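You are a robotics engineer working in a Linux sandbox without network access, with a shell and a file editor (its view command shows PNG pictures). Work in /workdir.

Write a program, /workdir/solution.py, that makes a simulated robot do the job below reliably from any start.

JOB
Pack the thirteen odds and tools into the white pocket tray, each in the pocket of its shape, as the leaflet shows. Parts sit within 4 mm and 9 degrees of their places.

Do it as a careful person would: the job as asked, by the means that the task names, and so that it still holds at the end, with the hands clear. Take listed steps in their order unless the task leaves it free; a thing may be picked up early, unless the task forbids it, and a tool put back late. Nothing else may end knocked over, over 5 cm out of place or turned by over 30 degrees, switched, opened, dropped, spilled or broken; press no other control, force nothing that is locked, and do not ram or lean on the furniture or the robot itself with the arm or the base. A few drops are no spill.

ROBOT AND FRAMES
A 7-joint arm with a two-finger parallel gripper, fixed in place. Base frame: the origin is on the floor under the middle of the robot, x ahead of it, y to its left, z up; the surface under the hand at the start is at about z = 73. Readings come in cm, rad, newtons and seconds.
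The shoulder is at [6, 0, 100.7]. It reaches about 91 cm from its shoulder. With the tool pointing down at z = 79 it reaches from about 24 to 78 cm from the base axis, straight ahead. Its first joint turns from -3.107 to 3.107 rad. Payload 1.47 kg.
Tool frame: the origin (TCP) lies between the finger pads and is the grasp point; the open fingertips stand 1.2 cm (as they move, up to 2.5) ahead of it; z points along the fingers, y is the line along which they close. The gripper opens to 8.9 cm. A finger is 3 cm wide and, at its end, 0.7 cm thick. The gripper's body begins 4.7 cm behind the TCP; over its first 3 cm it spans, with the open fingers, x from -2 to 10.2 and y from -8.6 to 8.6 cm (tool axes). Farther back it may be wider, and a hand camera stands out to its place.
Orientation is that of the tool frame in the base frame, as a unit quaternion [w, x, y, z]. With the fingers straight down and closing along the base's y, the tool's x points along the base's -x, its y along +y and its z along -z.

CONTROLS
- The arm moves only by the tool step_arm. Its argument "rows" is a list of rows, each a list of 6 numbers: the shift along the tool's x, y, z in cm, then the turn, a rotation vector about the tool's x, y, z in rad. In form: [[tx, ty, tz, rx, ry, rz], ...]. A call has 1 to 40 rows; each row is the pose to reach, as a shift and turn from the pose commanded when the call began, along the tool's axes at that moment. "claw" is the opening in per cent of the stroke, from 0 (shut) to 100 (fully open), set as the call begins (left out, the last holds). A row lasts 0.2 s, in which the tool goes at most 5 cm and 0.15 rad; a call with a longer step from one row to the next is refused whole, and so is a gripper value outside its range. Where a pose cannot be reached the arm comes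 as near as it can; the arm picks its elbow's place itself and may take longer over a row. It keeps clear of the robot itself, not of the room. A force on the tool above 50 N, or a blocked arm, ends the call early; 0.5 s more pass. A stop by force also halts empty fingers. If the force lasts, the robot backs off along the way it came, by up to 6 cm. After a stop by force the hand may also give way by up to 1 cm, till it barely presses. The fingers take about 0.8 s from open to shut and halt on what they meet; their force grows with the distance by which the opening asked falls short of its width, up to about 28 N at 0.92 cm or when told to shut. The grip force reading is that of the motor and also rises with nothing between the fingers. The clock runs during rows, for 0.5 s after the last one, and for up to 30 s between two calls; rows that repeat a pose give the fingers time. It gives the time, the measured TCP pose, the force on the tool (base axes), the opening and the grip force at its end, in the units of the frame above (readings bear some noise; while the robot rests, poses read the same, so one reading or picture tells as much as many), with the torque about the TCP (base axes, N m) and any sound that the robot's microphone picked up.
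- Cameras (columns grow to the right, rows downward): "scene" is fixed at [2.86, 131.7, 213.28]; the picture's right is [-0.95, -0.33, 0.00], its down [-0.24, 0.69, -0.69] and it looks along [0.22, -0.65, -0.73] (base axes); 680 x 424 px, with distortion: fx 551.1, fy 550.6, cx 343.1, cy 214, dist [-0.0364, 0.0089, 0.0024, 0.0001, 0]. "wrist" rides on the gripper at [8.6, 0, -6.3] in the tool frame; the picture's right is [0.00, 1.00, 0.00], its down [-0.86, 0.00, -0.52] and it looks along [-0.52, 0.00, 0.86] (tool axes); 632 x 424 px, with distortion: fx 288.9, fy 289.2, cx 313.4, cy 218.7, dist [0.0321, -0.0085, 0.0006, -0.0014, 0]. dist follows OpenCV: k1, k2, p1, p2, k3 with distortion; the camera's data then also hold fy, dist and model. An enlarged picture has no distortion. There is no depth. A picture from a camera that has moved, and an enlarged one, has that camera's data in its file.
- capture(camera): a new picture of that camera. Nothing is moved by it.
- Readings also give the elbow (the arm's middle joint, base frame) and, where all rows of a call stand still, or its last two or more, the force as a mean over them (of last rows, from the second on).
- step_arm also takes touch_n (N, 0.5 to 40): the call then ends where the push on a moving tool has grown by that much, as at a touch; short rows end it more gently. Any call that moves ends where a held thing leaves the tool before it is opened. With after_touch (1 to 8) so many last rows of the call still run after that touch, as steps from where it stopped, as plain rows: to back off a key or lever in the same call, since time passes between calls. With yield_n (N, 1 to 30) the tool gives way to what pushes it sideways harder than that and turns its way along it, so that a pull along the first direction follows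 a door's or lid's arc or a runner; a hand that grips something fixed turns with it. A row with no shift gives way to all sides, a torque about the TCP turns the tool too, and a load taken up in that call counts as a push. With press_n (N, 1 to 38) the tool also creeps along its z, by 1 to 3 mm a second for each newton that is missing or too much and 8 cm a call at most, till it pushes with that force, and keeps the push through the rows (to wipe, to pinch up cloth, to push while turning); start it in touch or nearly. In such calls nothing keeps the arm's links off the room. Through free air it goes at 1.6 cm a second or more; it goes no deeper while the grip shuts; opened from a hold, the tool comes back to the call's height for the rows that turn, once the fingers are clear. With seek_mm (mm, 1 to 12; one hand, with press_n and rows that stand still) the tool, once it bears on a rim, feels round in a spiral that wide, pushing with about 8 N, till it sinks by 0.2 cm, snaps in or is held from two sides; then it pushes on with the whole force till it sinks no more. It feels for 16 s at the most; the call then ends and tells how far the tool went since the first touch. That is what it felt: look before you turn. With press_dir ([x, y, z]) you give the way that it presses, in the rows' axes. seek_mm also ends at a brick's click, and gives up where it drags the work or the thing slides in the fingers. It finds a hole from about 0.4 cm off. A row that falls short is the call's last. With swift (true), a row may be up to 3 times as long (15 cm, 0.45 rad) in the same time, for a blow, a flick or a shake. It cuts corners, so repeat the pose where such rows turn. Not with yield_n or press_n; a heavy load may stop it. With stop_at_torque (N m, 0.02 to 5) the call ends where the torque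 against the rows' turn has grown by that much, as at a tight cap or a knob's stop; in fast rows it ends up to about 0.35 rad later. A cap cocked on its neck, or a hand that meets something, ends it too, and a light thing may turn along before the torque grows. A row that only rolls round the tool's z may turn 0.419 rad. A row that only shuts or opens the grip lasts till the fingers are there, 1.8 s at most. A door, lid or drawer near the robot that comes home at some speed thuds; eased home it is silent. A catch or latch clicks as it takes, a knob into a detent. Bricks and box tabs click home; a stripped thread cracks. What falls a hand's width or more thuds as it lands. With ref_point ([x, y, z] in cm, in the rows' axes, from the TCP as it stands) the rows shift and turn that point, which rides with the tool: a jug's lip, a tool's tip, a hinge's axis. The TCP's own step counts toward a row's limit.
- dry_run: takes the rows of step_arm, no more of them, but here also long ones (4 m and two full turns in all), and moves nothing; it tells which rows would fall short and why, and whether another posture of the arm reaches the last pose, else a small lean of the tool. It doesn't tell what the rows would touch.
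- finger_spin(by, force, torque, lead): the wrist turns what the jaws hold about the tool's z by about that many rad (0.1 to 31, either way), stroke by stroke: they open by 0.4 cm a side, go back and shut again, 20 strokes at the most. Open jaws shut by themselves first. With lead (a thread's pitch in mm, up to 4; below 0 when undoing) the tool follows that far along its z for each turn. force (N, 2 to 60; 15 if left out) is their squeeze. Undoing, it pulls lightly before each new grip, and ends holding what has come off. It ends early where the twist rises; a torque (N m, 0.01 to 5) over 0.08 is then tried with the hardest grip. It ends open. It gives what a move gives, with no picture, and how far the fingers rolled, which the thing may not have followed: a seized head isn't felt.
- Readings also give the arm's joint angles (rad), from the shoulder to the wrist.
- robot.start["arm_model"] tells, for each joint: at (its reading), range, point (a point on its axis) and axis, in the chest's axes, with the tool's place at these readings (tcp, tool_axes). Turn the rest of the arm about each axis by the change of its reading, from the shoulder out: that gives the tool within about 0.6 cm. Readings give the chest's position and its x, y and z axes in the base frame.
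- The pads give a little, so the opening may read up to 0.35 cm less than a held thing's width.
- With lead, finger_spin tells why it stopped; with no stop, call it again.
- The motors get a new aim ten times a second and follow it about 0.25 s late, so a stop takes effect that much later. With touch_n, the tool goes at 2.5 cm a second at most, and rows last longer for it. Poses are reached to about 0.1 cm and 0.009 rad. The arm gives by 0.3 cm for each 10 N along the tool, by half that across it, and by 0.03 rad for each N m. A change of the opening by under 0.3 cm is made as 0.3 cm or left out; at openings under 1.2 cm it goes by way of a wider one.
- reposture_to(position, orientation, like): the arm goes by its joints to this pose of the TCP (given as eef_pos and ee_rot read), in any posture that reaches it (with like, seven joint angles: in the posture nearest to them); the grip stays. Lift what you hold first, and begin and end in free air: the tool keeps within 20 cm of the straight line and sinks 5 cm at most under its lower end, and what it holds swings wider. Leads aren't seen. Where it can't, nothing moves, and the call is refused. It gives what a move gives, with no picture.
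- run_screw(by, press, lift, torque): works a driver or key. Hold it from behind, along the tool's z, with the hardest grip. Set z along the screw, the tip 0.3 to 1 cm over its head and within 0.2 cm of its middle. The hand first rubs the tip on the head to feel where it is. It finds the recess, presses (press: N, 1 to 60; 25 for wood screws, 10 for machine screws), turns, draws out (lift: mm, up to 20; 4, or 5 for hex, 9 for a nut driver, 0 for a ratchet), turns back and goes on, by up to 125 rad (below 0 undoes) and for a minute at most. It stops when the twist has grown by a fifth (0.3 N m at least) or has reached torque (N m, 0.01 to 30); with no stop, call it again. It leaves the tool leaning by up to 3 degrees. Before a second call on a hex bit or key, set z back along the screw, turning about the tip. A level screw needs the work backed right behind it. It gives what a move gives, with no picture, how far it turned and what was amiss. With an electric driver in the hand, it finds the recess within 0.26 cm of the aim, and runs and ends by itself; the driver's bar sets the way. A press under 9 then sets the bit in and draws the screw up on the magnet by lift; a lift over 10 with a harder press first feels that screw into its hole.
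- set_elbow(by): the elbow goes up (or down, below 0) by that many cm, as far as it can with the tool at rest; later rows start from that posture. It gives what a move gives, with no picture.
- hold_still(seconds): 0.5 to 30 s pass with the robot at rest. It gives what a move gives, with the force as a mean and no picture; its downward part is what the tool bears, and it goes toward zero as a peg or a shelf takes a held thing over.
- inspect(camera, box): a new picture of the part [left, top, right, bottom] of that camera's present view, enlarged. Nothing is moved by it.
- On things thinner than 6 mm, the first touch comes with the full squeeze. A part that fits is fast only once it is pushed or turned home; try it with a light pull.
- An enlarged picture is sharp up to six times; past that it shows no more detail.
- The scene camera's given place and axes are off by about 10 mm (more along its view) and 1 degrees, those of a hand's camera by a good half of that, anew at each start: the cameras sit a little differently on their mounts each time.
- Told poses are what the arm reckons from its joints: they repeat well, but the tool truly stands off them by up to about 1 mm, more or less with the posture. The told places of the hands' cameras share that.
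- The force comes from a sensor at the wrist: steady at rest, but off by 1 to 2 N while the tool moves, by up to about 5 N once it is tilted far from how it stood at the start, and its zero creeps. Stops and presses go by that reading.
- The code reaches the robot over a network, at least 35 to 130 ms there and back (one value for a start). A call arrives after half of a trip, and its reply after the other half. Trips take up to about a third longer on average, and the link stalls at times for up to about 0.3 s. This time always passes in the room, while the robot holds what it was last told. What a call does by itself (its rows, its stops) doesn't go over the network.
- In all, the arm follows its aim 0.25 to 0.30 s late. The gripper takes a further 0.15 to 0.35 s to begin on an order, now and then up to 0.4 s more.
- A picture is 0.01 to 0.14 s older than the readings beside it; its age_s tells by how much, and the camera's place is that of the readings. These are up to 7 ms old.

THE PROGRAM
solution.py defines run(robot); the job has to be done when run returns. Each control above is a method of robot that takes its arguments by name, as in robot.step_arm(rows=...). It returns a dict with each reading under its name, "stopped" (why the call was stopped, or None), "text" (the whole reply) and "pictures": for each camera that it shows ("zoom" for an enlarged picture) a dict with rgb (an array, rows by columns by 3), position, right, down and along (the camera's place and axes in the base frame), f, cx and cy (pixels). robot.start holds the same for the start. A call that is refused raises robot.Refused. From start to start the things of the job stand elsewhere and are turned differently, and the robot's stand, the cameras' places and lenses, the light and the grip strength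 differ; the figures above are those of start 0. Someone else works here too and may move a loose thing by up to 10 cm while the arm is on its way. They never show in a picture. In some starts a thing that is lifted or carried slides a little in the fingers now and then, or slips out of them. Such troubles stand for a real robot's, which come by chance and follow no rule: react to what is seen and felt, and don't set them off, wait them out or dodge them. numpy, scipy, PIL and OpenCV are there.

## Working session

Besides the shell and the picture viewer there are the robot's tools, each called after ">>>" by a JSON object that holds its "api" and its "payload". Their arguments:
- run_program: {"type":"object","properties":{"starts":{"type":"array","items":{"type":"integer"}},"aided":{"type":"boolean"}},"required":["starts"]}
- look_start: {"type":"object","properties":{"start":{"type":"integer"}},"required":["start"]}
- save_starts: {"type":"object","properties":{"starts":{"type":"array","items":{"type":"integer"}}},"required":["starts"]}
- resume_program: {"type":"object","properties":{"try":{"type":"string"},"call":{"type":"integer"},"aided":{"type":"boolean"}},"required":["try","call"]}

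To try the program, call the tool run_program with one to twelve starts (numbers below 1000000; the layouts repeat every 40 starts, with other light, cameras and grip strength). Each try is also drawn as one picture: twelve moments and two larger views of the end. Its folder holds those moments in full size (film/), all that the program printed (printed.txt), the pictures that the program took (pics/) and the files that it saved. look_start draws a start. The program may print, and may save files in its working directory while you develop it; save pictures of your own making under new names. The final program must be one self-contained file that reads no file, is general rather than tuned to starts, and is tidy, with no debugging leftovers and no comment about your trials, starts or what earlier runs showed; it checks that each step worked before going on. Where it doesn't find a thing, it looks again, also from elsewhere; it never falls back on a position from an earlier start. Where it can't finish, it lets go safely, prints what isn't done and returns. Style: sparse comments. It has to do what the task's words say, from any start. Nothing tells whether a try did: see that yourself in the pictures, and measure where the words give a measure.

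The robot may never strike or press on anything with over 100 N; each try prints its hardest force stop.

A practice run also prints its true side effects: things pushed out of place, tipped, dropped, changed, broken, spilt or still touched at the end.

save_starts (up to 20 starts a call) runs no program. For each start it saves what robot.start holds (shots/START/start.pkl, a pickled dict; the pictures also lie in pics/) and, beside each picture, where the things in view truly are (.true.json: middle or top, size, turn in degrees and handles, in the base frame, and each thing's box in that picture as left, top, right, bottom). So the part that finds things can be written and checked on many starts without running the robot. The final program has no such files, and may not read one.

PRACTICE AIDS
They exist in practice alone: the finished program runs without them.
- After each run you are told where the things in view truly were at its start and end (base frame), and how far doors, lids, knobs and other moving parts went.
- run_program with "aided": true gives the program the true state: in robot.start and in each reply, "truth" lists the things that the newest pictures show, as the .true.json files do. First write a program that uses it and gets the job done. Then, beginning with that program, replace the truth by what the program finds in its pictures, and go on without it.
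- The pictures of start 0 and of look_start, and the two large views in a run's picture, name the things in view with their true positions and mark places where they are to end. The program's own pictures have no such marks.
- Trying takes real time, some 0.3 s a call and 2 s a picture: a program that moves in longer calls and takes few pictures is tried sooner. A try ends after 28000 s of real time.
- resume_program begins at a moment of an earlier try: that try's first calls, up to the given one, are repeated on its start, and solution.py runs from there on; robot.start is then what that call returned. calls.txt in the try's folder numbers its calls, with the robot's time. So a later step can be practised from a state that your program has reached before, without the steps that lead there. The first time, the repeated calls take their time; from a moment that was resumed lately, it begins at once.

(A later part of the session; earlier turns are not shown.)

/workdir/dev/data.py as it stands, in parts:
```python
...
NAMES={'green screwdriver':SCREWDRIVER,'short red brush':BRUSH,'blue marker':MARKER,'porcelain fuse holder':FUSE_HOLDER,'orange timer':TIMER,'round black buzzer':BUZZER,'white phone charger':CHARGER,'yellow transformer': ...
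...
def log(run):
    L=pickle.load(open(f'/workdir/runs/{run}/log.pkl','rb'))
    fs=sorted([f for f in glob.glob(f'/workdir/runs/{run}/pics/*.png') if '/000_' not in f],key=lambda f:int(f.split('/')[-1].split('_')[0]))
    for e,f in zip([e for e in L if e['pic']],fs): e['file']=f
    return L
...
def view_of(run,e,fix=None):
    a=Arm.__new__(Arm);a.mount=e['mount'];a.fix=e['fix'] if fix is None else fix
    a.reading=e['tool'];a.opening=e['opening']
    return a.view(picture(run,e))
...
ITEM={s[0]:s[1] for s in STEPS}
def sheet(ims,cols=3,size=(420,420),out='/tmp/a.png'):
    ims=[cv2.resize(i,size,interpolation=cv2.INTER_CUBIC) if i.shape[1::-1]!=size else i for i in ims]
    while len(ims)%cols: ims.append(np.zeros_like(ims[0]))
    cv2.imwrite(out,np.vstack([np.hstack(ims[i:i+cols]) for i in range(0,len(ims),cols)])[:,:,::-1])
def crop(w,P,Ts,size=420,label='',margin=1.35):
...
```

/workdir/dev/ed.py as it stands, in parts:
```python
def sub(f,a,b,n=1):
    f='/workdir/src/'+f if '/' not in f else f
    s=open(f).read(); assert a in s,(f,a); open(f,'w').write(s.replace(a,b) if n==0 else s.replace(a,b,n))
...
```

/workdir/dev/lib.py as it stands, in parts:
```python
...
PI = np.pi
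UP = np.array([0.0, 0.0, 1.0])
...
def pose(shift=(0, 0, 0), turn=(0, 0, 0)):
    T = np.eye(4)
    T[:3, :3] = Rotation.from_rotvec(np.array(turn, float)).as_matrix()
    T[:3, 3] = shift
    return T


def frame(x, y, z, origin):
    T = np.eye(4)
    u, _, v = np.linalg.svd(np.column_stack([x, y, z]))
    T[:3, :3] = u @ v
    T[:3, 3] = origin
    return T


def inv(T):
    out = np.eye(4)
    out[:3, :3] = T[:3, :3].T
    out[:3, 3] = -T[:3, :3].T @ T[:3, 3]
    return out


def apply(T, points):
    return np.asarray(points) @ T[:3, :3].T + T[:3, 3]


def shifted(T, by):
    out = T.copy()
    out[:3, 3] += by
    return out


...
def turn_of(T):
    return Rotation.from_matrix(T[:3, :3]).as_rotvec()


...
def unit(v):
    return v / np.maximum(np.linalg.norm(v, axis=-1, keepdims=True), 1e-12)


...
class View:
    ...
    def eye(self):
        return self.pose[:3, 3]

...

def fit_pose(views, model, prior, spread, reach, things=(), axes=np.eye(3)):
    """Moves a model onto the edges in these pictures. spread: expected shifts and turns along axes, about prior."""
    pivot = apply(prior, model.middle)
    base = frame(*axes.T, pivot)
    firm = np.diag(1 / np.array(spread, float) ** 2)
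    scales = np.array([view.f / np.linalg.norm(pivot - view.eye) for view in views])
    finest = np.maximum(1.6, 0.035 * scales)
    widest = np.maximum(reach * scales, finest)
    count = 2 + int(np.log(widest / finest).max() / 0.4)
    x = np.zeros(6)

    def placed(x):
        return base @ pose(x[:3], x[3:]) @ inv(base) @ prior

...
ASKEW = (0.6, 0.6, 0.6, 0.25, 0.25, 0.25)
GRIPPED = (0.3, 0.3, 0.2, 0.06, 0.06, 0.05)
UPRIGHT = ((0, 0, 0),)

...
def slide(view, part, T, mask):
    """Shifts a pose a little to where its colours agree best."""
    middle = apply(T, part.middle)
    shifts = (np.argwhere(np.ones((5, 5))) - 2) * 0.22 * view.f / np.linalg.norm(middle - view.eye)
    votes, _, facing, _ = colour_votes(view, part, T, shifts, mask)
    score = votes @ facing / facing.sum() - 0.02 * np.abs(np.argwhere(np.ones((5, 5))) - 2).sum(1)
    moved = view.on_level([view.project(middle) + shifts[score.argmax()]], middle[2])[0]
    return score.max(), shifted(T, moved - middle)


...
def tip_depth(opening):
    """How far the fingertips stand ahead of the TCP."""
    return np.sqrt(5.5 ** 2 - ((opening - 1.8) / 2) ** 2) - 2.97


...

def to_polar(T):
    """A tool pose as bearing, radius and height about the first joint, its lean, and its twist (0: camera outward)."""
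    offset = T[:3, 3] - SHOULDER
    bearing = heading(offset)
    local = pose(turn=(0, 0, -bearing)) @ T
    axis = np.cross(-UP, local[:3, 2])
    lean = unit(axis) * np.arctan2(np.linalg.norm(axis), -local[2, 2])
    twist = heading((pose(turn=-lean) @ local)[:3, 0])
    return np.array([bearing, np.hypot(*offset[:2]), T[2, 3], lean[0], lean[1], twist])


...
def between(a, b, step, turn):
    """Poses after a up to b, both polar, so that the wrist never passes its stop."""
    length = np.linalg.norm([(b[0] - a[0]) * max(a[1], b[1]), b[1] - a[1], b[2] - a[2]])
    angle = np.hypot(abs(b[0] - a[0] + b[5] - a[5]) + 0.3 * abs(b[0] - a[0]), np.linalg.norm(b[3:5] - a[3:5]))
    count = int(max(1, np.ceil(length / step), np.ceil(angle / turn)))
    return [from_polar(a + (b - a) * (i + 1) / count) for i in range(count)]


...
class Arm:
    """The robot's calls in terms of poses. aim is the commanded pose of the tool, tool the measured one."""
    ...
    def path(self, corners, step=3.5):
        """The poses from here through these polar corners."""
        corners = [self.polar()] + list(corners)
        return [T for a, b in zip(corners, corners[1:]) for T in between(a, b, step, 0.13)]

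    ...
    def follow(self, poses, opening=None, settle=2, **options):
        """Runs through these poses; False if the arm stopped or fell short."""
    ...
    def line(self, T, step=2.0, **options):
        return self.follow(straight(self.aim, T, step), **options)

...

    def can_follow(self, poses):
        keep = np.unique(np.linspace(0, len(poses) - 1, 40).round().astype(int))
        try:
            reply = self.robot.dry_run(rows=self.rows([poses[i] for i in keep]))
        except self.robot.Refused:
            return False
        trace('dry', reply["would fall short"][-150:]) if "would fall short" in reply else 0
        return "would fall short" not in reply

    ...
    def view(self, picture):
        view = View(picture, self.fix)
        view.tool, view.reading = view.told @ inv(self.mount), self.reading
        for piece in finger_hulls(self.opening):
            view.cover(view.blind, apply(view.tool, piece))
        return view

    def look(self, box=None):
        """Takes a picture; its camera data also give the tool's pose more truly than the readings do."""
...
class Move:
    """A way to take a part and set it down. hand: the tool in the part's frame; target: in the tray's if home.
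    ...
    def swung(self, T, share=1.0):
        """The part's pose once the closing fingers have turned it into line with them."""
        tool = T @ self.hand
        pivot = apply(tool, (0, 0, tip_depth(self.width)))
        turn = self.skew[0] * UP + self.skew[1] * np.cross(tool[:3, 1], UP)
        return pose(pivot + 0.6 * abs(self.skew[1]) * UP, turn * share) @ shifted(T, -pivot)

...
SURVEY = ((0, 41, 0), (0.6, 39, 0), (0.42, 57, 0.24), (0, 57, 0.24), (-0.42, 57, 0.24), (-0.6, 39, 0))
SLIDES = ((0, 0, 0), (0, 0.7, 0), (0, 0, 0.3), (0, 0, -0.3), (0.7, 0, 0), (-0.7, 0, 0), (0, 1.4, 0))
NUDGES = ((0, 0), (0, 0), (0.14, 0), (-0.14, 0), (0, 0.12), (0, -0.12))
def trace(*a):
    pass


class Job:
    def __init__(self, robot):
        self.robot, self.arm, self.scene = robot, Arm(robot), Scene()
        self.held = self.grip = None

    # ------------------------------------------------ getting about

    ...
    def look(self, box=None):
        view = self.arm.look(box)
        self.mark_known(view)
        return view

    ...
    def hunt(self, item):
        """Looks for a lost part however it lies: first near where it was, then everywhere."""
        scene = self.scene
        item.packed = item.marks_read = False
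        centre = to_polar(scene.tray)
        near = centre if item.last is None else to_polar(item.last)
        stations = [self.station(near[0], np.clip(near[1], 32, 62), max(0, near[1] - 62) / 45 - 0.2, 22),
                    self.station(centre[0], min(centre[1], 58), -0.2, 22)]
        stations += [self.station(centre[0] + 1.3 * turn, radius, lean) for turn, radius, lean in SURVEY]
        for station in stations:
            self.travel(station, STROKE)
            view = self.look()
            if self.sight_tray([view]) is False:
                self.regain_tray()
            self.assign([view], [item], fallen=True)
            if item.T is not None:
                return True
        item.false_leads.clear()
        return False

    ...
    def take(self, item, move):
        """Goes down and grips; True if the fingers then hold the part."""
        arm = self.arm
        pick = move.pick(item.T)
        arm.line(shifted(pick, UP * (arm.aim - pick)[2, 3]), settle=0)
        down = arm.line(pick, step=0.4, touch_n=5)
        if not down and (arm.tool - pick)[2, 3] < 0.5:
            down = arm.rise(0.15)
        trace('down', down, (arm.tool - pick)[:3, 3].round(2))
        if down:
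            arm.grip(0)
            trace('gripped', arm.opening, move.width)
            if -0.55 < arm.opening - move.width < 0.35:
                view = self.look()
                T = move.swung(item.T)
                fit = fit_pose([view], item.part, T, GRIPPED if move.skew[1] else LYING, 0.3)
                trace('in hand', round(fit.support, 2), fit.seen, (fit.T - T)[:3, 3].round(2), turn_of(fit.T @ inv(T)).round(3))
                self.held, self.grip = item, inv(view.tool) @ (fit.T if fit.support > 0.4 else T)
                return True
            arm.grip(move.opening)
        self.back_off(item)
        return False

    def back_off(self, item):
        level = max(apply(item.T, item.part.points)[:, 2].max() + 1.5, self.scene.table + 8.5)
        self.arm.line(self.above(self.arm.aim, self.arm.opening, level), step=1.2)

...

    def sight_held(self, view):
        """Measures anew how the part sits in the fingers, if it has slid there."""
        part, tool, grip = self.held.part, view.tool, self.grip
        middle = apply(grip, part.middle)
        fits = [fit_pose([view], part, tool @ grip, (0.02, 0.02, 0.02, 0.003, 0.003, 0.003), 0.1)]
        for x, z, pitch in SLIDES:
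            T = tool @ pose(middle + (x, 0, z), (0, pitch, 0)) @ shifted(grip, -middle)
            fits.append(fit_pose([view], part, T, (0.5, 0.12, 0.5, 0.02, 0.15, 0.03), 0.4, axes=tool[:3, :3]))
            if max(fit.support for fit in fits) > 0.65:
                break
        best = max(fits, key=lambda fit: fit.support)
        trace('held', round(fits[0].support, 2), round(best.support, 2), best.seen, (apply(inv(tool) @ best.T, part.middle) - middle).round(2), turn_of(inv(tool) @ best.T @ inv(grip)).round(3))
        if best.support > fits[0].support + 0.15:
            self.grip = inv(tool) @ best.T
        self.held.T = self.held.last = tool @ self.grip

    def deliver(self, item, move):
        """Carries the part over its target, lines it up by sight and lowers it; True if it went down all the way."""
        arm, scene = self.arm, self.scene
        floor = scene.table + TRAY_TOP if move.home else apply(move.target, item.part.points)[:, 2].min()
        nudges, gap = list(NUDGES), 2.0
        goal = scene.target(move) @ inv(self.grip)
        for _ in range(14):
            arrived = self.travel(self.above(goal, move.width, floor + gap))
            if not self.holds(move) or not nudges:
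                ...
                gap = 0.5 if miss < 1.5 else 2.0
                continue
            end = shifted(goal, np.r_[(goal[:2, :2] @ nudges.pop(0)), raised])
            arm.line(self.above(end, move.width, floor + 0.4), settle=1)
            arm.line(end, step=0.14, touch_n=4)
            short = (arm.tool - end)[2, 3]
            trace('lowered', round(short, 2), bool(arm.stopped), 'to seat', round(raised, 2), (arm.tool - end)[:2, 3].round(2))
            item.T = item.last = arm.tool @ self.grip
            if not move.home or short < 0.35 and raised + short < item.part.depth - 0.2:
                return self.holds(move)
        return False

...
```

```bash
cd /workdir && sed -n 136,260p runs/011_start1/trace.txt | grep -v " down \| gripped " | cut -c1-140 | head -90; echo; sed -n 14,60p runs/011_start7/trace.txt | cut -c1-140
```

```text
260 sight battery (0.58, 0.7, 1.0, array([ 0.13,  0.04, -0.06]))
262 sight battery (0.74, 0.79, 1.0, array([ 0.02, -0.01,  0.02]))
266 in hand 0.58 97 [0.05 0.   0.03] [ 0.006  0.004 -0.009]
267 dry 6, 37, 38, 39, 40 (row 29: joint 7 at its end (1 is at the shoulder); short by 0.2 cm and 1.588 rad; another posture of the arm reac
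269 short stopped in row 10: the held thing left the tool; the command [-0.3   0.63  2.71] [ 0.    0.02 -0.01]
270 repostured [ 0.13 -0.27  0.01  2.    0.01  1.41 -0.01] 
272 slipped battery
278 seated battery False 0.24 323 [ 0.07 -0.05 -0.05] 0.01 [0.023 0.026 0.009]
305 move first capacitor True 2.0 (0, 0) [-0.78 63.41 77.29 -0.    0.   -0.31] [-0.48 59.37 77.98  0.01  0.01 -0.53]
308 sight first capacitor (0.9, 0.92, 1.0, array([-0.08,  0.34, -0.02]))
309 marks [  3.5  43.3 154.7]
310 move first capacitor True 2.0 (0, 0) [-0.77 63.09 77.16  0.   -0.   -0.22] [-0.48 59.34 77.9  -0.   -0.   -1.32]
313 sight first capacitor (0.92, 0.93, 1.0, array([-0.01, -0.03,  0.  ]))
315 sight first capacitor (0.94, 0.96, 1.0, array([-0.01,  0.04,  0.03]))
319 in hand 0.92 167 [-0.03 -0.02  0.06] [0.003 0.001 0.135]
322 held 0.89 0.91 165 [ 0.02  0.01 -0.02] [-0.    -0.008 -0.009]
322 line up 0.02 0.94
324 held 0.85 0.87 149 [ 0.66  0.03 -0.44] [ 0.009  0.042 -0.004]
324 line up 0.04 0.94
326 lowered -0.01 False to seat -0.0 [0.   0.01]
332 seated first capacitor True 0.92 343 [-0.05 -0.12  0.04] 0.04 [-0.002  0.002 -0.004]
334 move second capacitor True 1.9 (0, 0) [ 0.   40.41 77.26 -0.   -0.   -1.88] [-0.53 54.83 77.98  0.01  0.   -1.27]
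337 sight second capacitor (0.9, 0.92, 1.0, array([0.05, 0.29, 0.01]))
338 marks [  5.1   8.6 115.8]
339 move second capacitor True 2.0 (0, 0) [ 0.01 40.45 77.27 -0.   -0.   -1.94] [-0.52 54.83 77.98 -0.    0.   -2.06]
341 sight second capacitor (0.9, 0.91, 1.0, array([ 0.02, -0.05,  0.02]))
343 sight second capacitor (0.9, 0.92, 1.0, array([-0.03,  0.06,  0.01]))
347 in hand 0.9 156 [-0.01  0.04  0.06] [ 0.003 -0.003  0.068]
350 held 0.82 0.83 155 [ 0.03  0.01 -0.03] [-0.001 -0.007 -0.002]
350 line up 0.09 0.94
352 held 0.9 0.91 157 [ 0.03  0.01 -0.02] [ 0.001 -0.003 -0.003]
352 line up 0.04 0.88
354 lowered 0.1 False to seat -0.08 [ 0.06 -0.05]
360 seated second capacitor True 0.87 343 [-0.08 -0.07  0.04] 0.08 [ 0.016 -0.011 -0.079]
362 move motor True 2.2 (0, 0) [ 0.03 47.11 77.27 -0.   -0.   -2.3 ] [-0.59 49.87 77.9  -0.    0.   -1.73]
365 sight motor (0.7, 0.87, 1.0, array([-0.05,  0.02,  0.  ]))
367 sight motor (0.76, 0.87, 1.0, array([ 0.01, -0.  ,  0.03]))
371 in hand 0.79 156 [ 0.03 -0.01  0.  ] [0.003 0.001 0.022]
374 held 0.79 0.8 156 [-0. -0.  0.] [-0.001  0.003  0.001]
374 line up 0.07 0.94
376 held 0.83 0.83 157 [ 0.  0. -0.] [ 0.     0.001 -0.   ]
376 line up 0.04 0.88
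378 lowered 0.09 False to seat -0.02 [ 0.   -0.01]
384 seated motor True 0.8 243 [0.03 0.01 0.02] 0.03 [ 0.007 -0.004 -0.036]
391 seated screwdriver True 0.86 168 [-0.14  0.13 -0.  ] 0.12 [ 0.     0.017 -0.003]
391 seated brush True 0.76 407 [ 0.04 -0.05  0.07] 0.19 [ 0.01  -0.017  0.007]
391 seated marker True 0.87 373 [0.09 0.09 0.07] 0.2 [-0.    -0.022 -0.006]
391 seated fuse holder True 0.85 226 [ 0.1  -0.04  0.13] 0.17 [-0.015 -0.007  0.001]
391 seated timer True 0.8 428 [-0.06  0.03  0.15] 0.2 [ 0.016 -0.006 -0.032]
391 seated buzzer True 0.73 482 [-0.01  0.03  0.12] 0.37 [ 0.042 -0.082 -0.011]
391 seated charger True 0.89 261 [ 0.06  0.01 -0.12] -0.08 [-0.015  0.005 -0.011]
391 seated transformer True 0.83 145 [-0.03 -0.02  0.15] 0.24 [-0.024  0.026  0.005]
391 seated bottle True 0.74 352 [ 0.02  0.09 -0.02] -0.01 [ 0.009 -0.     0.004]
391 seated first capacitor True 0.89 223 [-0.04 -0.09  0.07] 0.09 [ 0.013 -0.003  0.018]
391 seated second capacitor True 0.88 227 [-0.06 -0.07  0.07] 0.08 [ 0.008 -0.001  0.007]
391 seated motor True 0.81 130 [ 0.07  0.03 -0.02] 0.03 [ 0.004 -0.023 -0.003]
404 found battery 0.45 [43.   4.8 74.3] [ 1. -0.  0.]
405 dry row 40 (row 40: the arm is stretched; short by 1.3 cm and 0.0 rad; another posture of the arm reaches the last pose)
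406 move battery True 15.2 (0, 0.22) [ 0.11 35.37 76.44  0.21 -0.54  3.12] [-0.41 62.95 77.97 -0.93 -0.44 -1.13]
409 sight battery (0.64, 0.76, 1.0, array([-0.03, -0.11, -0.06]))
411 sight battery (0.61, 0.77, 1.0, array([0.09, 0.04, 0.03]))
415 in hand 0.62 119 [0.01 0.1  0.12] [ 0.019 -0.006  0.043]
419 held 0.59 0.65 108 [ 0.05  0.07 -0.04] [-0.001 -0.002  0.008]
422 tray again 0.92 319 [-0.  0. -0.]
425 held 0.47 0.63 104 [-0.57  0.1   0.73] [ 0.007 -0.036  0.008]
428 tray again 0.91 322 [ 0.  0. -0.]
431 held 0.57 0.62 114 [-0.38  0.02  0.34] [-0.001 -0.012 -0.002]
431 line up 0.13 0.93
433 held 0.53 0.63 115 [-0.35  0.02  0.31] [ 0.004 -0.011  0.003]
433 line up 0.08 0.87
435 lowered 0.09 False to seat -0.1 [-0.03 -0.02]
441 seated battery True 0.71 333 [-0.18 -0.05 -0.1 ] -0.02 [ 0.056 -0.026  0.008]
448 seated screwdriver True 0.86 163 [-0.12  0.15 -0.03] 0.09 [ 0.     0.016 -0.003]
448 seated brush True 0.76 405 [ 0.02 -0.03  0.02] 0.15 [ 0.004 -0.02   0.009]
448 seated marker True 0.87 319 [0.09 0.1  0.01] 0.12 [-0.    -0.019 -0.008]
448 seated fuse holder True 0.84 227 [ 0.07 -0.02  0.07] 0.12 [-0.019 -0.008  0.001]
448 seated timer True 0.79 426 [-0.06  0.04  0.11] 0.15 [ 0.01  -0.004 -0.036]
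448 seated buzzer True 0.73 478 [-0.01  0.03  0.08] 0.27 [ 0.009 -0.085 -0.004]
448 seated charger True 0.89 266 [ 0.04  0.   -0.16] -0.13 [-0.01   0.002 -0.011]
448 seated transformer True 0.83 148 [-0.06 -0.02  0.1 ] 0.19 [-0.027  0.023  0.001]
448 seated bottle True 0.77 349 [ 0.03  0.09 -0.05] -0.04 [ 0.009 -0.001  0.005]
448 seated battery True 0.72 339 [-0.05 -0.07  0.06] 0.09 [-0.024 -0.008  0.008]
448 seated first capacitor True 0.89 222 [-0.05 -0.1   0.03] 0.04 [ 0.007 -0.003 -0.002]
448 seated second capacitor True 0.89 231 [-0.08 -0.08  0.02] 0.03 [ 0.007 -0.001 -0.006]
448 seated motor True 0.84 136 [ 0.09 -0.01  0.02] 0.09 [-0.02  -0.024  0.   ]

22 found battery 0.5 [25.9 40.9 75.4] [-0. -0.  1.]
22 found timer 0.48 [39.  22.6 74.6] [ 0. -0.  1.]
24 move screwdriver True 7.0 (0, 0) [ 1.45 55.17 76.36 -0.   -0.    1.72] [ 0.59 70.92 77.25  0.    0.    1.6 ]
27 sight screwdriver (0.51, 0.59, 0.99, array([-0.05,  0.15,  0.01]))
29 sight screwdriver (0.59, 0.62, 0.95, array([-0.02, -0.05,  0.04]))
31 down True [ 0.04 -0.04 -0.07]
32 gripped 2.42 2.4
33 in hand 0.56 251 [-0.11  0.    0.03] [ 0.    -0.001 -0.004]
36 held 0.59 0.7 229 [ 0.41 -0.02 -0.81] [-0.     0.086  0.   ]
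36 line up 0.09 0.88
38 held 0.61 0.81 238 [ 0.18 -0.01 -0.36] [ 0.     0.044 -0.004]
38 line up 0.31 0.84
40 held 0.79 0.79 238 [-0.  0. -0.] [ 0. -0. -0.]
40 line up 0.09 0.82
42 lowered 0.5 True to seat 0.98 [-0.    0.03]
44 held 0.78 0.78 238 [ 0.    0.   -0.01] [-0.  0.  0.]
44 line up 0.13 0.81
46 lowered 0.5 True to seat 0.96 [0.1  0.07]
48 held 0.78 0.78 238 [ 0.    0.   -0.01] [-0.  0.  0.]
48 line up 0.13 0.81
50 lowered 0.51 True to seat 0.94 [0.05 0.  ]
52 held 0.81 0.81 238 [ 0.  0. -0.] [-0.    -0.001 -0.   ]
52 line up 0.07 0.82
54 lowered 0.5 True to seat 0.96 [ 0.01 -0.01]
56 held 0.79 0.79 238 [ 0.    0.01 -0.01] [-0. -0. -0.]
56 line up 0.07 0.8
58 lowered 0.49 True to seat 0.95 [ 0.02 -0.  ]
60 held 0.79 0.79 238 [ 0.    0.   -0.01] [-0. -0.  0.]
60 line up 0.05 0.81
62 lowered 0.5 True to seat 0.92 [-0.05  0.03]
66 held 0.49 0.49 239 [ 0.    0.01 -0.  ] [ 0.    -0.001  0.001]
66 line up 0.09 None
68 held 0.61 0.65 199 [-0.22  0.04  0.65] [-0.002 -0.631  0.032]
68 line up 0.13 None
70 lowered 0.47 True to seat -0.1 [0.03 0.08]
74 move screwdriver True 7.1 (0, 0) [ 1.46 55.38 76.8   0.    0.    1.73] [ 0.59 70.93 77.25  0.    0.    1.6 ]
76 sight screwdriver (0.47, 0.57, 1.0, array([ 0.33,  0.14, -0.42]))
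78 sight screwdriver (0.42, 0.5, 0.95, array([-0.02, -0.02,  0.  ]))
80 down True [ 0.04 -0.03 -0.03]
81 gripped 2.42 2.4
82 in hand 0.64 247 [-0.08  0.02  0.03] [ 0.    -0.001 -0.013]
85 held 0.53 0.75 234 [ 0.32 -0.02 -0.57] [-0.001  0.061 -0.004]
85 no room 1.09
88 held 0.43 0.43 234 [-0.  0.  0.] [-0.    -0.    -0.001]
88 line up 0.1 None
90 held 0.61 0.79 243 [-0.2   0.01  0.28] [-0.    -0.039 -0.003]
90 line up 0.31 None
```

```bash
cd /workdir && cat > /tmp/q.py <<'EOF'
import sys; sys.path.insert(0,'/workdir/dev')
from data import *
for r in ['011_start0','011_start1','011_start7']:
    L=log(r);ref=None
    for e in L:
        for st in e.get('steps',()):
            if st[0] in('take','sight_held') and st[3]['held'] and 'mount' in e:
                name,grip=st[3]['held'];P=ITEM[name]
                p=list(e['pic'].values())[0];tool=frame(p['right'],p['down'],p['along'],p['position'])@inv(e['mount'])
                mid=apply(tool@grip,P.middle)
                ts=[t for t in e['out']['truth'] if NAMES.get(t['name']) is P]
                if not ts: continue
                t=min(ts,key=lambda t:np.linalg.norm(t['centre']-mid));loc=apply(inv(tool),t['centre'])
                if st[0]=='take': ref=loc;tilt=t['tilt'];last=loc;tool0=tool;first=True
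                elif np.linalg.norm(loc-last)>0.2: print(r,e['n'],name,'slide',(loc-last).round(2),'tilt',tilt,t['tilt'],'tool tilt',round(np.degrees(np.arccos(-tool[2,2]))),'first' if first else '');last=loc
                if st[0]!='take': first=False
print(t)
EOF
python /tmp/q.py
```

```text
011_start0 39 screwdriver slide [ 0.07 -0.19  0.04] tilt 0 1 tool tilt 1 
011_start0 61 brush slide [ 0.23 -0.01 -0.01] tilt 0 1 tool tilt 0 first
011_start0 86 marker slide [0.14 0.2  0.02] tilt 0 0 tool tilt 0 first
011_start0 192 charger slide [0.23 0.03 0.04] tilt 0 0 tool tilt 0 
011_start0 216 transformer slide [0.21 0.04 0.04] tilt 0 1 tool tilt 1 
011_start0 230 transformer slide [-0.25 -0.12 -0.15] tilt 0 14 tool tilt 14 
011_start0 253 transformer slide [ 0.23 -0.04  0.03] tilt 0 0 tool tilt 1 
011_start0 264 transformer slide [-0.26  0.04 -0.12] tilt 0 6 tool tilt 7 
011_start0 287 transformer slide [0.21 0.05 0.03] tilt 0 0 tool tilt 0 first
011_start0 292 transformer slide [-0.16 -0.11 -0.04] tilt 0 9 tool tilt 9 
011_start0 312 transformer slide [0.2  0.01 0.05] tilt 0 1 tool tilt 0 first
011_start0 348 transformer slide [-0.15 -0.04 -0.15] tilt 0 1 tool tilt 1 
011_start0 367 transformer slide [0.23 0.03 0.06] tilt 0 1 tool tilt 1 
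011_start0 372 transformer slide [-0.24 -0.03 -0.23] tilt 0 2 tool tilt 10 
011_start0 393 transformer slide [ 0.18 -0.01  0.52] tilt 0 3 tool tilt 1 first
011_start0 435 transformer slide [-0.22 -0.   -0.15] tilt 0 1 tool tilt 3 
011_start0 482 bottle slide [-0.45  0.01  0.12] tilt 90 0 tool tilt 59 first
011_start0 513 battery slide [-0.08 -0.1   0.2 ] tilt 0 1 tool tilt 1 first
011_start0 555 first capacitor slide [-0.06  0.29 -0.04] tilt 0 1 tool tilt 0 first
011_start0 646 transformer slide [ 0.2  -0.04  0.09] tilt 0 0 tool tilt 0 first
011_start1 108 fuse holder slide [-0.05  0.02  0.31] tilt 0 1 tool tilt 0 first
011_start1 425 battery slide [0.11 0.02 0.21] tilt 90 3 tool tilt 59 
011_start7 349 marker slide [0.13 0.08 0.14] tilt 0 0 tool tilt 15 
011_start7 424 buzzer slide [0.12 0.07 0.3 ] tilt 0 1 tool tilt 1 first
011_start7 453 charger slide [ 0.22 -0.04 -0.04] tilt 0 0 tool tilt 1 first
011_start7 559 first capacitor slide [-0.01  0.2  -0.05] tilt 0 1 tool tilt 1 
{'name': 'green screwdriver', 'centre': [63.1, 41.8, 76.9], 'size': [15.0, 2.4, 2.4], 'yaw': 126.0, 'tilt': 0, 'foot_top_z': [75.6, 78.1]}
```

```bash
cd /workdir && ls runs/011_start1; sed -n 265,270p runs/011_start1/calls.txt | cut -c1-400; cat > /tmp/q.py <<'EOF'
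import sys; sys.path.insert(0,'/workdir/dev')
from data import *
for r in ['011_start0','011_start1','011_start7']:
    L=log(r);j=None
    for e in L:
        o=e['out']
        if 'joint angles' in o:
            q=np.array(o['joint angles'])
            if j is not None and e['call']=='step_arm':
                yaw=(q-j)[0]-(q-j)[6]
                if abs(yaw)>2.9: print(r,e['n'],e['rows'],round(yaw,2),o.get('stopped'))
            j=q
EOF
python /tmp/q.py
```

```text
calls.txt
film
film.png
log.pkl
pics
printed.txt
solution.py
trace.txt
265 346.5 s step_arm
266 346.6 s capture
267 346.7 s dry_run
268 348.5 s step_arm
269 351.1 s step_arm
270 354.2 s reposture_to
011_start0 2 24 -3.1 None
011_start0 19 20 3.19 None
011_start0 481 18 -2.94 None
011_start1 2 25 3.28 None
011_start1 408 29 3.47 None
011_start1 417 40 -5.28 None
```

```bash
cd /workdir && cat dev/lib.py > solution.py && cat >> solution.py <<'EOF'


def run(robot):
    arm = Arm(robot)
    arm.follow(arm.path([np.array([0.3, 45, 100, 0, 0, 2.2])]))
    for lean in (0, 0.5):
        poses = arm.path([np.array([-0.5, 50, 100, 0, -lean, -2.0])])
        poses = [poses[i] for i in np.unique(np.linspace(0, len(poses) - 1, 40).round().astype(int))]
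        rows = arm.rows(poses)
        print('flipped', robot.dry_run(rows=rows).get("would fall short"))
        last, out = np.zeros(3), []
        for row in rows:
            turn = np.array(row[3:])
            last = min((turn + 2 * PI * k * unit(turn) for k in (0, -1, 1)), key=lambda v: np.linalg.norm(v - last))
            out.append(row[:3] + last.tolist())
        print('unwrapped', np.round(last, 2), robot.dry_run(rows=out).get("would fall short"))
EOF
```

```text
(no output)
```

>>> {"api": "run_program", "payload": {"starts": [0]}}

```text
start 0: the program ran to its end; ended at 2 s after 5 calls; force stops 0; side effects: none; picture: runs/012_start0/film.png
truly, at the start (base frame, cm): white pocket tray middle [45.4, 17.7, 74.1], turned -90.0 degrees; green screwdriver middle [34.0, 39.0, 74.2], turned 176.0 degrees; short red brush middle [49.8, -7.8, 73.9], turned -21.0 degrees; blue marker middle [60.4, 42.8, 74.0], turned 89.0 degrees; porcelain fuse holder middle [35.5, -13.6, 74.2], turned 106.0 degrees; orange timer middle [31.1, -2.7, 74.5], turned -97.0 degrees; round black buzzer middle [64.4, -17.4, 74.0], turned -176.0 degrees; white phone charger middle [52.6, 42.8, 74.4], turned -15.0 degrees; yellow transformer middle [29.6, 6.3, 74.8], turned -19.0 degrees; dark red scent bottle middle [28.1, 34.1, 76.4], turned 7.0 degrees; teal block battery middle [38.8, 55.5, 75.4], turned -29.0 degrees; tall blue capacitor middle [61.7, 30.8, 75.1], turned 82.0 degrees; tall blue capacitor middle [61.9, 0.4, 75.1], turned 2.0 degrees; round silver motor middle [28.3, 48.6, 75.6], turned 2.0 degrees
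truly, at the end (base frame, cm): white pocket tray middle [45.4, 17.7, 74.1], turned -90.0 degrees; green screwdriver middle [34.0, 39.0, 74.2], turned 176.0 degrees; short red brush middle [49.8, -7.8, 73.9], turned -21.0 degrees; blue marker middle [60.4, 42.8, 74.0], turned 89.0 degrees; porcelain fuse holder middle [35.5, -13.6, 74.2], turned 106.0 degrees; orange timer middle [31.1, -2.7, 74.5], turned -97.0 degrees; round black buzzer middle [64.4, -17.4, 74.0], turned -176.0 degrees; white phone charger middle [52.6, 42.8, 74.4], turned -15.0 degrees; yellow transformer middle [29.6, 6.3, 74.8], turned -19.0 degrees; dark red scent bottle middle [28.1, 34.1, 76.4], turned 7.0 degrees; teal block battery middle [38.8, 55.5, 75.4], turned -29.0 degrees; tall blue capacitor middle [61.7, 30.8, 75.1], turned 82.0 degrees; tall blue capacitor middle [61.9, 0.4, 75.1], turned 2.0 degrees; round silver motor middle [28.3, 48.6, 75.6], turned 2.0 degrees; leaflet middle [78.1, 23.8, 86.3], turned -98.0 degrees
flipped row 25, 26, 27, 28, 29, 30, 31, 32, 33, 34, 35, 36, 37, 38, 39, 40 (row 25: joint 7 at its end (1 is at the shoulder); short by 0.3 cm and 1.868 rad; another posture of the arm reaches the last pose)
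unwrapped [ 0. -0.  5.] None
flipped row 25, 26, 27, 28, 29, 30, 31, 32, 33, 34, 35, 36, 37, 38, 39, 40 (row 25: joint 7 at its end (1 is at the shoulder); short by 0.3 cm and 1.85 rad; another posture of the arm reaches the last pose)
unwrapped [-0.93  1.69  4.52] None
```

```bash
cd /workdir && cat > /tmp/e2.py <<'EOF'
import sys; sys.path.insert(0,'/workdir/dev')
from ed import *
f='d_arm.py'
between(f,'    def can_follow(','        except self.robot.Refused:\n            return False\n        trace(\'dry\'','''    def can_follow(self, poses):
        rows = np.array(self.rows(poses[i] for i in np.unique(np.linspace(0, len(poses) - 1, 40).round().astype(int))))
        for before, turn in zip(rows[:, 3:], rows[1:, 3:]):
            turn += 2 * PI * unit(turn) * np.round((before - turn) @ unit(turn) / (2 * PI))
        try:
            reply = self.robot.dry_run(rows=rows.tolist())
''')
f='c_vision.py'
sub(f,'''def fit_pose(views, model, prior, spread, reach, things=(), axes=np.eye(3)):
    """Moves a model onto the edges in these pictures. spread: expected shifts and turns along axes, about prior."""
    pivot = apply(prior, model.middle)
    base = frame(*axes.T, pivot)
''','''def fit_pose(views, model, prior, spread, reach, things=(), base=None):
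    """Moves a model onto the edges in these pictures. spread: the shifts and turns to expect, in the frame base."""
    middle = apply(prior, model.middle)
    base = pose(middle) if base is None else base
''')
sub(f,'np.linalg.norm(pivot - view.eye)','np.linalg.norm(middle - view.eye)')
f='c_zfind.py'
sub(f,'GRIPPED = (0.3, 0.3, 0.2, 0.06, 0.06, 0.05)\n','')
f='f_job.py'
between(f,'SLIDES = ','NUDGES','''SLIDES = ((0, 0), (0.5, 0), (1.1, 0), (0.4, 0.25), (0.4, -0.25), (0.4, 0.6), (0.4, -0.6))
''')
sub(f,'        self.held = self.grip = None\n','        self.held = self.grip = None\n        self.sway = 0.0\n')
between(f,'''                view = self.look()
                T = move.swung(item.T)''','            arm.grip(move.opening)\n        self.back_off','''                self.sight_grip(self.look(), item, move)
                return True
''')
between(f,'    def back_off(','    def back_off(','''    def sight_grip(self, view, item, move):
        """Notes how the part sits in the fingers, which have centred it and turned it into line."""
        part, pads = item.part, pad_frame(view.tool, move.width)
        T = view.tool @ inv(move.hand)
        off = apply(move.swung(item.T), part.middle) - apply(T, part.middle)
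        T = shifted(T, off - pads[:3, 1] * (off @ pads[:3, 1]))
        turn, lean = np.abs(move.skew)
        spread = (0.08 + 0.3 * turn + lean, 0.03, 0.04 + lean, 0.004, 0.005 + 0.2 * lean, 0.005)
        fit = fit_pose([view], part, T, spread, 0.2 + 0.3 * turn + lean, base=pads)
        trace('in hand', round(fit.support, 2), fit.seen, (fit.T - T)[:3, 3].round(2), turn_of(fit.T @ inv(T)).round(3))
        self.held, self.grip = item, inv(view.tool) @ (fit.T if fit.support > 0.4 else T)
        self.sway = np.linalg.norm(view.tool[:2, 2])

''')
between(f,'    def sight_held(','    def deliver(','''    def sight_held(self, view):
        """Checks whether the part has sunk in the fingers, or swung round the pads."""
        part, T, pads = self.held.part, view.tool @ self.grip, pad_frame(view.tool, self.arm.opening)
        spread = (0.03 + 0.3 * (self.sway + np.linalg.norm(view.tool[:2, 2])), 0.015, 0.4, 0.003, 0.02, 0.003)
        best = fit_pose([view], part, T, (0.02, 0.02, 0.02, 0.003, 0.003, 0.003), 0.1).support
        trace('held', round(best, 2))
        for drop, pitch in SLIDES:
            if best > (0.55 if pitch else 0.75):
                break
            guess = pads @ pose((0, 0, -drop), (0, pitch, 0)) @ inv(pads) @ T
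            fit = fit_pose([view], part, guess, np.add(spread, np.multiply((0.2, 0, 0, 0, 0.1, 0), pitch != 0)), 0.3, base=pads)
            if fit.support > best + (0.25 if pitch else 0.1):
                best, self.grip = fit.support, inv(view.tool) @ fit.T
                trace('  slid', round(best, 2), (apply(inv(pads) @ fit.T, part.middle) - apply(inv(pads) @ T, part.middle)).round(2), turn_of(inv(pads) @ fit.T @ inv(T) @ pads).round(3))
        self.held.T = self.held.last = view.tool @ self.grip

''')
sub(f,'''            if not move.home or short < 0.35 and raised + short < item.part.depth - 0.2:
''','''            entered = item.part.depth - raised - short
            if not move.home or entered > (0.2 if short < 0.35 else 0.45 * item.part.depth):
''')
f='d_arm.py'
sub(f,'def to_polar(','''def pad_frame(tool, opening):
    """The frame in the middle of the pads: y the way they close, z upward."""
    level = unit(np.cross(tool[:3, 1], UP))
    return frame(level, tool[:3, 1], np.cross(level, tool[:3, 1]), apply(tool, (0, 0, tip_depth(opening) - 0.8)))


def to_polar(''')
EOF
python /tmp/e2.py && ./build.sh && cat > dev/t_held.py <<'EOF'
"""replay in-hand estimation on logged runs, compare with truth"""
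import sys; sys.path.insert(0,'/workdir/dev')
from data import *
import lib
from types import SimpleNamespace as NS
lines=[]
lib.trace=lambda *a: lines.append(' '.join(map(str,a)))
errs={}
for r in sys.argv[1:]:
    L=log(r);job=Job.__new__(Job)
    for e in L:
        for st in e.get('steps',()):
            if st[0] in('take','sight_held') and st[3]['held'] and 'mount' in e:
                name,grip=st[3]['held'];P=ITEM[name];w=view_of(r,e);job.arm=NS(opening=e['opening']);lines.clear()
                ts=[t for t in e['out']['truth'] if NAMES.get(t['name']) is P]
                if st[0]=='take':
                    T=st[2]['items'][name][0];item=NS(part=P,T=T)
                    # the planned hand: square to the part, centred
                    hand=inv(T)@w.tool;y=hand[:3,1]
                    if P.kind=='block': y=np.eye(3)[np.abs(y).argmax()]*np.sign(y[np.abs(y).argmax()])
                    elif P.kind=='rod': y=np.array([0,np.sign(y[1]),0])
                    skew=np.arccos(min(1,y@hand[:3,1]))
                    z=unit(hand[:3,2]-y*(hand[:3,2]@y));o=hand[:3,3]-y*((hand[:3,3]-P.body.mean(1))@y)
                    mv=Move(frame(np.cross(y,z),y,z,o),e['opening'],(0,0))
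                    if skew>.1: job.held,job.grip,job.sway=item,grip,np.linalg.norm(w.tool[:2,2])
                    else: job.sight_grip(w,item,mv)
                else: job.sight_held(w)
                if not ts: continue
                mid=apply(w.tool@job.grip,P.middle)
                t=min(ts,key=lambda t:np.linalg.norm(t['centre']-mid))
                err=(mid-t['centre'])@pad_frame(w.tool,2)[:3,:3];old=(apply(w.tool@grip,P.middle)-t['centre'])@pad_frame(w.tool,2)[:3,:3]
                errs.setdefault(name,[]).append(np.r_[err,old,float(lines[0].split()[2 if st[0]=='take' else 1]) if lines else np.nan])
                if len(lines)>1 or np.linalg.norm(err)>.3: print(r[-1],e['n'],name,'err',err.round(2),'|'.join(lines))
for k,v in errs.items(): v=np.array(v);print(k,len(v),'rms new/old',np.sqrt((v[:,:6]**2).mean(0)).round(2),'support',np.nanpercentile(v[:,6],[0,20,50]))
EOF
python dev/t_held.py 011_start0 011_start1 011_start7
```

```text
0 61 brush err [ 0.28 -0.1  -0.11] held 0.74
0 138 timer err [-0.1  -0.1   0.05] held 0.67|  slid 0.9 [-0.08 -0.    0.02] [0.    0.034 0.   ]
0 248 transformer err [-0.31 -0.14  0.17] in hand 0.56 153 [ 0.09 -0.01 -0.07] [-0.    -0.005  0.001]
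0 251 transformer err [-0.14 -0.13  0.16] held 0.54|  slid 0.71 [ 0.01 -0.01 -0.01] [-0.001  0.027  0.001]
0 255 transformer err [-0.13 -0.18  0.24] held 0.7
0 257 transformer err [-0.14 -0.16  0.21] held 0.67
0 261 transformer err [-0.12 -0.11  0.24] held 0.31|  slid 0.48 [ 0.01 -0.    0.06] [ 0.001 -0.035 -0.001]
0 264 transformer err [-0.29 -0.15  0.18] held 0.64
0 266 transformer err [-0.21 -0.08  0.08] held 0.69|  slid 0.79 [ 0.08 -0.   -0.05] [ 0.    -0.022  0.   ]
0 309 transformer err [-0.41 -0.1   0.2 ] in hand 0.41 154 [ 0.13 -0.02 -0.05] [ 0.    -0.003  0.001]
0 312 transformer err [-0.2  -0.11  0.25] held 0.42|  slid 0.67 [ 0.01 -0.    0.  ] [-0.001  0.054  0.001]
0 314 transformer err [-0.2  -0.14  0.24] held 0.53
0 317 transformer err [-0.5  -0.18  0.62] held 0.59|  slid 0.7 [-0.38  0.01  0.39] [ 0.001  0.041 -0.001]
0 320 transformer err [-0.63 -0.15  0.48] held 0.56
0 324 transformer err [-0.59 -0.16  0.45] held 0.54
0 328 transformer err [-0.62 -0.14  0.46] held 0.56
0 332 transformer err [-0.61 -0.13  0.47] held 0.55
0 336 transformer err [-0.65 -0.09  0.45] held 0.52
0 340 transformer err [-0.68 -0.16  0.48] held 0.53
0 346 transformer err [-0.79 -0.07  0.52] held 0.34|  slid 0.48 [ 0.01 -0.    0.07] [ 0.    -0.037 -0.   ]
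0 348 transformer err [-0.13 -0.06  0.  ] held 0.49|  slid 0.75 [ 0.62  0.   -0.51] [ 0.001 -0.045 -0.001]
0 362 transformer err [-0.31 -0.09  0.18] in hand 0.47 153 [ 0.09 -0.01 -0.05] [ 0.    -0.002  0.001]
0 365 transformer err [-0.12 -0.14  0.22] held 0.48|  slid 0.7 [ 0.01 -0.01 -0.01] [-0.002  0.045  0.001]
0 370 transformer err [-0.1  -0.14  0.1 ] held 0.7|  slid 0.81 [ 0.12 -0.01 -0.13] [-0.001 -0.007  0.002]
0 372 transformer err [-0.1  -0.11 -0.03] held 0.43|  slid 0.74 [ 0.08 -0.    0.05] [-0.    -0.103 -0.   ]
0 374 transformer err [-0.05 -0.08  0.  ] held 0.7|  slid 0.87 [-0.03 -0.    0.02] [ 0.    -0.037 -0.   ]
0 390 transformer err [-0.33 -0.12  0.21] in hand 0.45 153 [ 0.12 -0.02 -0.05] [-0.    -0.003  0.001]
0 393 transformer err [-0.15 -0.13  0.29] held 0.21|  slid 0.66 [-0.01 -0.02 -0.44] [-0.001  0.083  0.001]
0 395 transformer err [-0.15 -0.12  0.3 ] held 0.6
0 397 transformer err [-0.14 -0.13  0.24] held 0.61
0 399 transformer err [-0.23 -0.13  0.27] held 0.48
0 402 transformer err [ 0.23 -0.16 -0.02] held 0.69|  slid 0.84 [ 0.5   0.01 -0.14] [ 0.002 -0.049 -0.001]
0 404 transformer err [ 0.08 -0.18  0.1 ] held 0.69|  slid 0.8 [-0.2   0.01  0.07] [ 0.002  0.015 -0.001]
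0 419 transformer err [ 0.05 -0.16  0.16] held 0.71|  slid 0.81 [-0.07 -0.01  0.07] [ 0.     0.019 -0.   ]
0 433 transformer err [-0.02 -0.1   0.04] held 0.72|  slid 0.88 [ 0.09  0.01 -0.06] [ 0.001 -0.027 -0.001]
0 449 transformer err [-0.27 -0.1   0.17] in hand 0.57 155 [ 0.07  0.   -0.08] [-0.    -0.004  0.001]
0 482 bottle err [-0.14 -0.06 -0.02] held 0.53|  slid 0.73 [-0.03 -0.01 -0.26] [ 0.001 -0.    -0.   ]
0 513 battery err [ 0.    0.15 -0.09] held 0.28|  slid 0.75 [-0.02  0.   -0.22] [ 0.     0.028 -0.   ]
1 108 fuse holder err [0.06 0.   0.02] held 0.08|  slid 0.93 [-0.03  0.   -0.31] [-0.001  0.006  0.   ]
1 241 bottle err [ 0.04 -0.02  0.02] held 0.63|  slid 0.73 [-0.03 -0.    0.12] [ 0.     0.003 -0.   ]
1 425 battery err [-0.03  0.02 -0.66] held 0.42|  slid 0.58 [-0.25  0.   -0.54] [ 0.    -0.019  0.001]
1 431 battery err [-0.1   0.1  -0.63] held 0.55
1 433 battery err [-0.12  0.05 -0.61] held 0.52
7 36 screwdriver err [-0.09  0.03  0.14] held 0.44|  slid 0.56 [ 0.   -0.04  0.1 ] [-0.001  0.005  0.007]
7 38 screwdriver err [-0.2   0.01  0.68] held 0.49|  slid 0.64 [-0.06  0.01  0.51] [ 0.     0.067 -0.002]
7 40 screwdriver err [-0.21  0.04  0.63] held 0.64
7 44 screwdriver err [-0.15  0.08  0.8 ] held 0.55|  slid 0.67 [-0.    0.    0.18] [0.    0.028 0.   ]
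7 48 screwdriver err [-0.18  0.04  0.86] held 0.67
7 52 screwdriver err [-0.22  0.05  0.82] held 0.68
7 56 screwdriver err [-0.2   0.04  0.81] held 0.68
7 60 screwdriver err [-0.19  0.04  0.82] held 0.69
7 66 screwdriver err [-0.1   0.06  0.9 ] held 0.35
7 68 screwdriver err [-0.21  0.12  0.79] held 0.48
7 347 marker err [ 0.05  0.   -0.08] held 0.69|  slid 0.84 [ 0.   -0.01 -0.18] [-0.    -0.001 -0.   ]
7 424 buzzer err [ 0.08 -0.14  0.03] held 0.19|  slid 0.77 [-0.03 -0.   -0.25] [-0.    -0.004 -0.   ]
7 477 transformer err [-0.04 -0.05 -0.06] held 0.54|  slid 0.79 [ 0.03 -0.   -0.05] [-0.002 -0.045  0.001]
7 498 bottle err [ 0.3  -0.03 -0.1 ] in hand 0.7 128 [-0.05  0.    0.06] [-0.001 -0.     0.   ]
7 501 bottle err [ 0.17 -0.03 -0.14] held 0.64|  slid 0.86 [0.01 0.   0.  ] [ 0.001  0.041 -0.   ]
7 531 battery err [ 0.03  0.07 -0.13] held 0.67|  slid 0.78 [-0.04  0.   -0.01] [-0.001  0.033  0.   ]
7 683 screwdriver err [-0.02 -0.07  0.1 ] held 0.5|  slid 0.61 [-0.01  0.03  0.01] [ 0.     0.022 -0.   ]
screwdriver 72 rms new/old [0.12 0.11 0.29 0.32 0.1  0.42] support [0.34 0.48 0.5 ]
brush 9 rms new/old [0.13 0.08 0.09 0.1  0.09 0.09] support [0.58  0.674 0.735]
marker 9 rms new/old [0.07 0.07 0.06 0.07 0.07 0.07] support [0.69  0.826 0.86 ]
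fuse holder 9 rms new/old [0.09 0.05 0.03 0.09 0.06 0.04] support [0.08  0.898 0.93 ]
timer 9 rms new/old [0.08 0.06 0.05 0.07 0.07 0.06] support [0.65 0.73 0.81]
buzzer 9 rms new/old [0.13 0.11 0.06 0.13 0.11 0.07] support [0.19  0.662 0.73 ]
charger 9 rms new/old [0.1  0.07 0.08 0.1  0.07 0.08] support [0.82  0.876 0.89 ]
transformer 67 rms new/old [0.26 0.12 0.22 0.47 0.17 0.49] support [0.21  0.532 0.67 ]
bottle 9 rms new/old [0.16 0.04 0.1  0.21 0.04 0.14] support [0.53  0.636 0.69 ]
battery 15 rms new/old [0.08 0.08 0.3  0.26 0.11 0.48] support [0.28  0.538 0.675]
first capacitor 10 rms new/old [0.11 0.11 0.06 0.11 0.11 0.05] support [0.81  0.838 0.85 ]
second capacitor 9 rms new/old [0.09 0.06 0.06 0.09 0.07 0.05] support [0.7   0.766 0.81 ]
motor 9 rms new/old [0.07 0.07 0.05 0.08 0.07 0.06] support [0.79  0.828 0.84 ]
```

```bash
cd /workdir && cat > /tmp/q.py <<'EOF'
import sys; sys.path.insert(0,'/workdir/dev')
from data import *
ims=[]
for r,n in (('011_start0',211),('011_start0',309),('011_start0',312),('011_start7',33),('011_start7',38),('011_start1',425)):
    e=[e for e in log(r) if e['n']==n][0];w=view_of(r,e)
    st=e['steps'][-1];name,grip=st[3]['held'];P=ITEM[name]
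    mid=apply(w.tool@grip,P.middle)
    t=min([t for t in e['out']['truth'] if NAMES.get(t['name']) is P],key=lambda t:np.linalg.norm(t['centre']-mid))
    T=pose(turn=(0,0,np.radians(t['yaw'])));T=shifted(T,t['centre']-apply(T,P.middle))
    print(r,n,t['centre'],t['tilt'],t['foot_top_z'],mid.round(2),w.tool[:3,3].round(2))
    ims.append(crop(w,P,[T],label=f'{r[-1]} {n}',margin=1.25 if P.radius>5 else 1.7,size=500))
sheet(ims,3,(500,500))
EOF
python /tmp/q.py
```

```text
011_start0 211 [29.6, 6.2, 74.8] 0 [73.0, 76.6] [29.76  6.31 74.97] [29.44  6.38 77.12]
011_start0 309 [28.9, 6.5, 74.8] 0 [73.0, 76.6] [29.22  6.56 75.  ] [29.43  6.42 77.25]
011_start0 312 [46.1, 6.6, 78.7] 1 [76.9, 80.6] [46.27  6.52 78.95] [46.18  6.31 81.21]
011_start7 33 [9.2, 54.6, 74.2] 0 [73.0, 75.4] [ 9.08 54.77 74.3 ] [12.39 54.91 76.39]
011_start7 38 [63.3, 41.7, 76.8] 0 [75.6, 78.0] [63.11 42.   77.26] [65.12 39.14 78.98]
011_start1 425 [63.9, -27.2, 79.7] 3 [77.2, 82.1] [ 63.83 -27.32  78.71] [ 63.68 -25.07  81.56]
```

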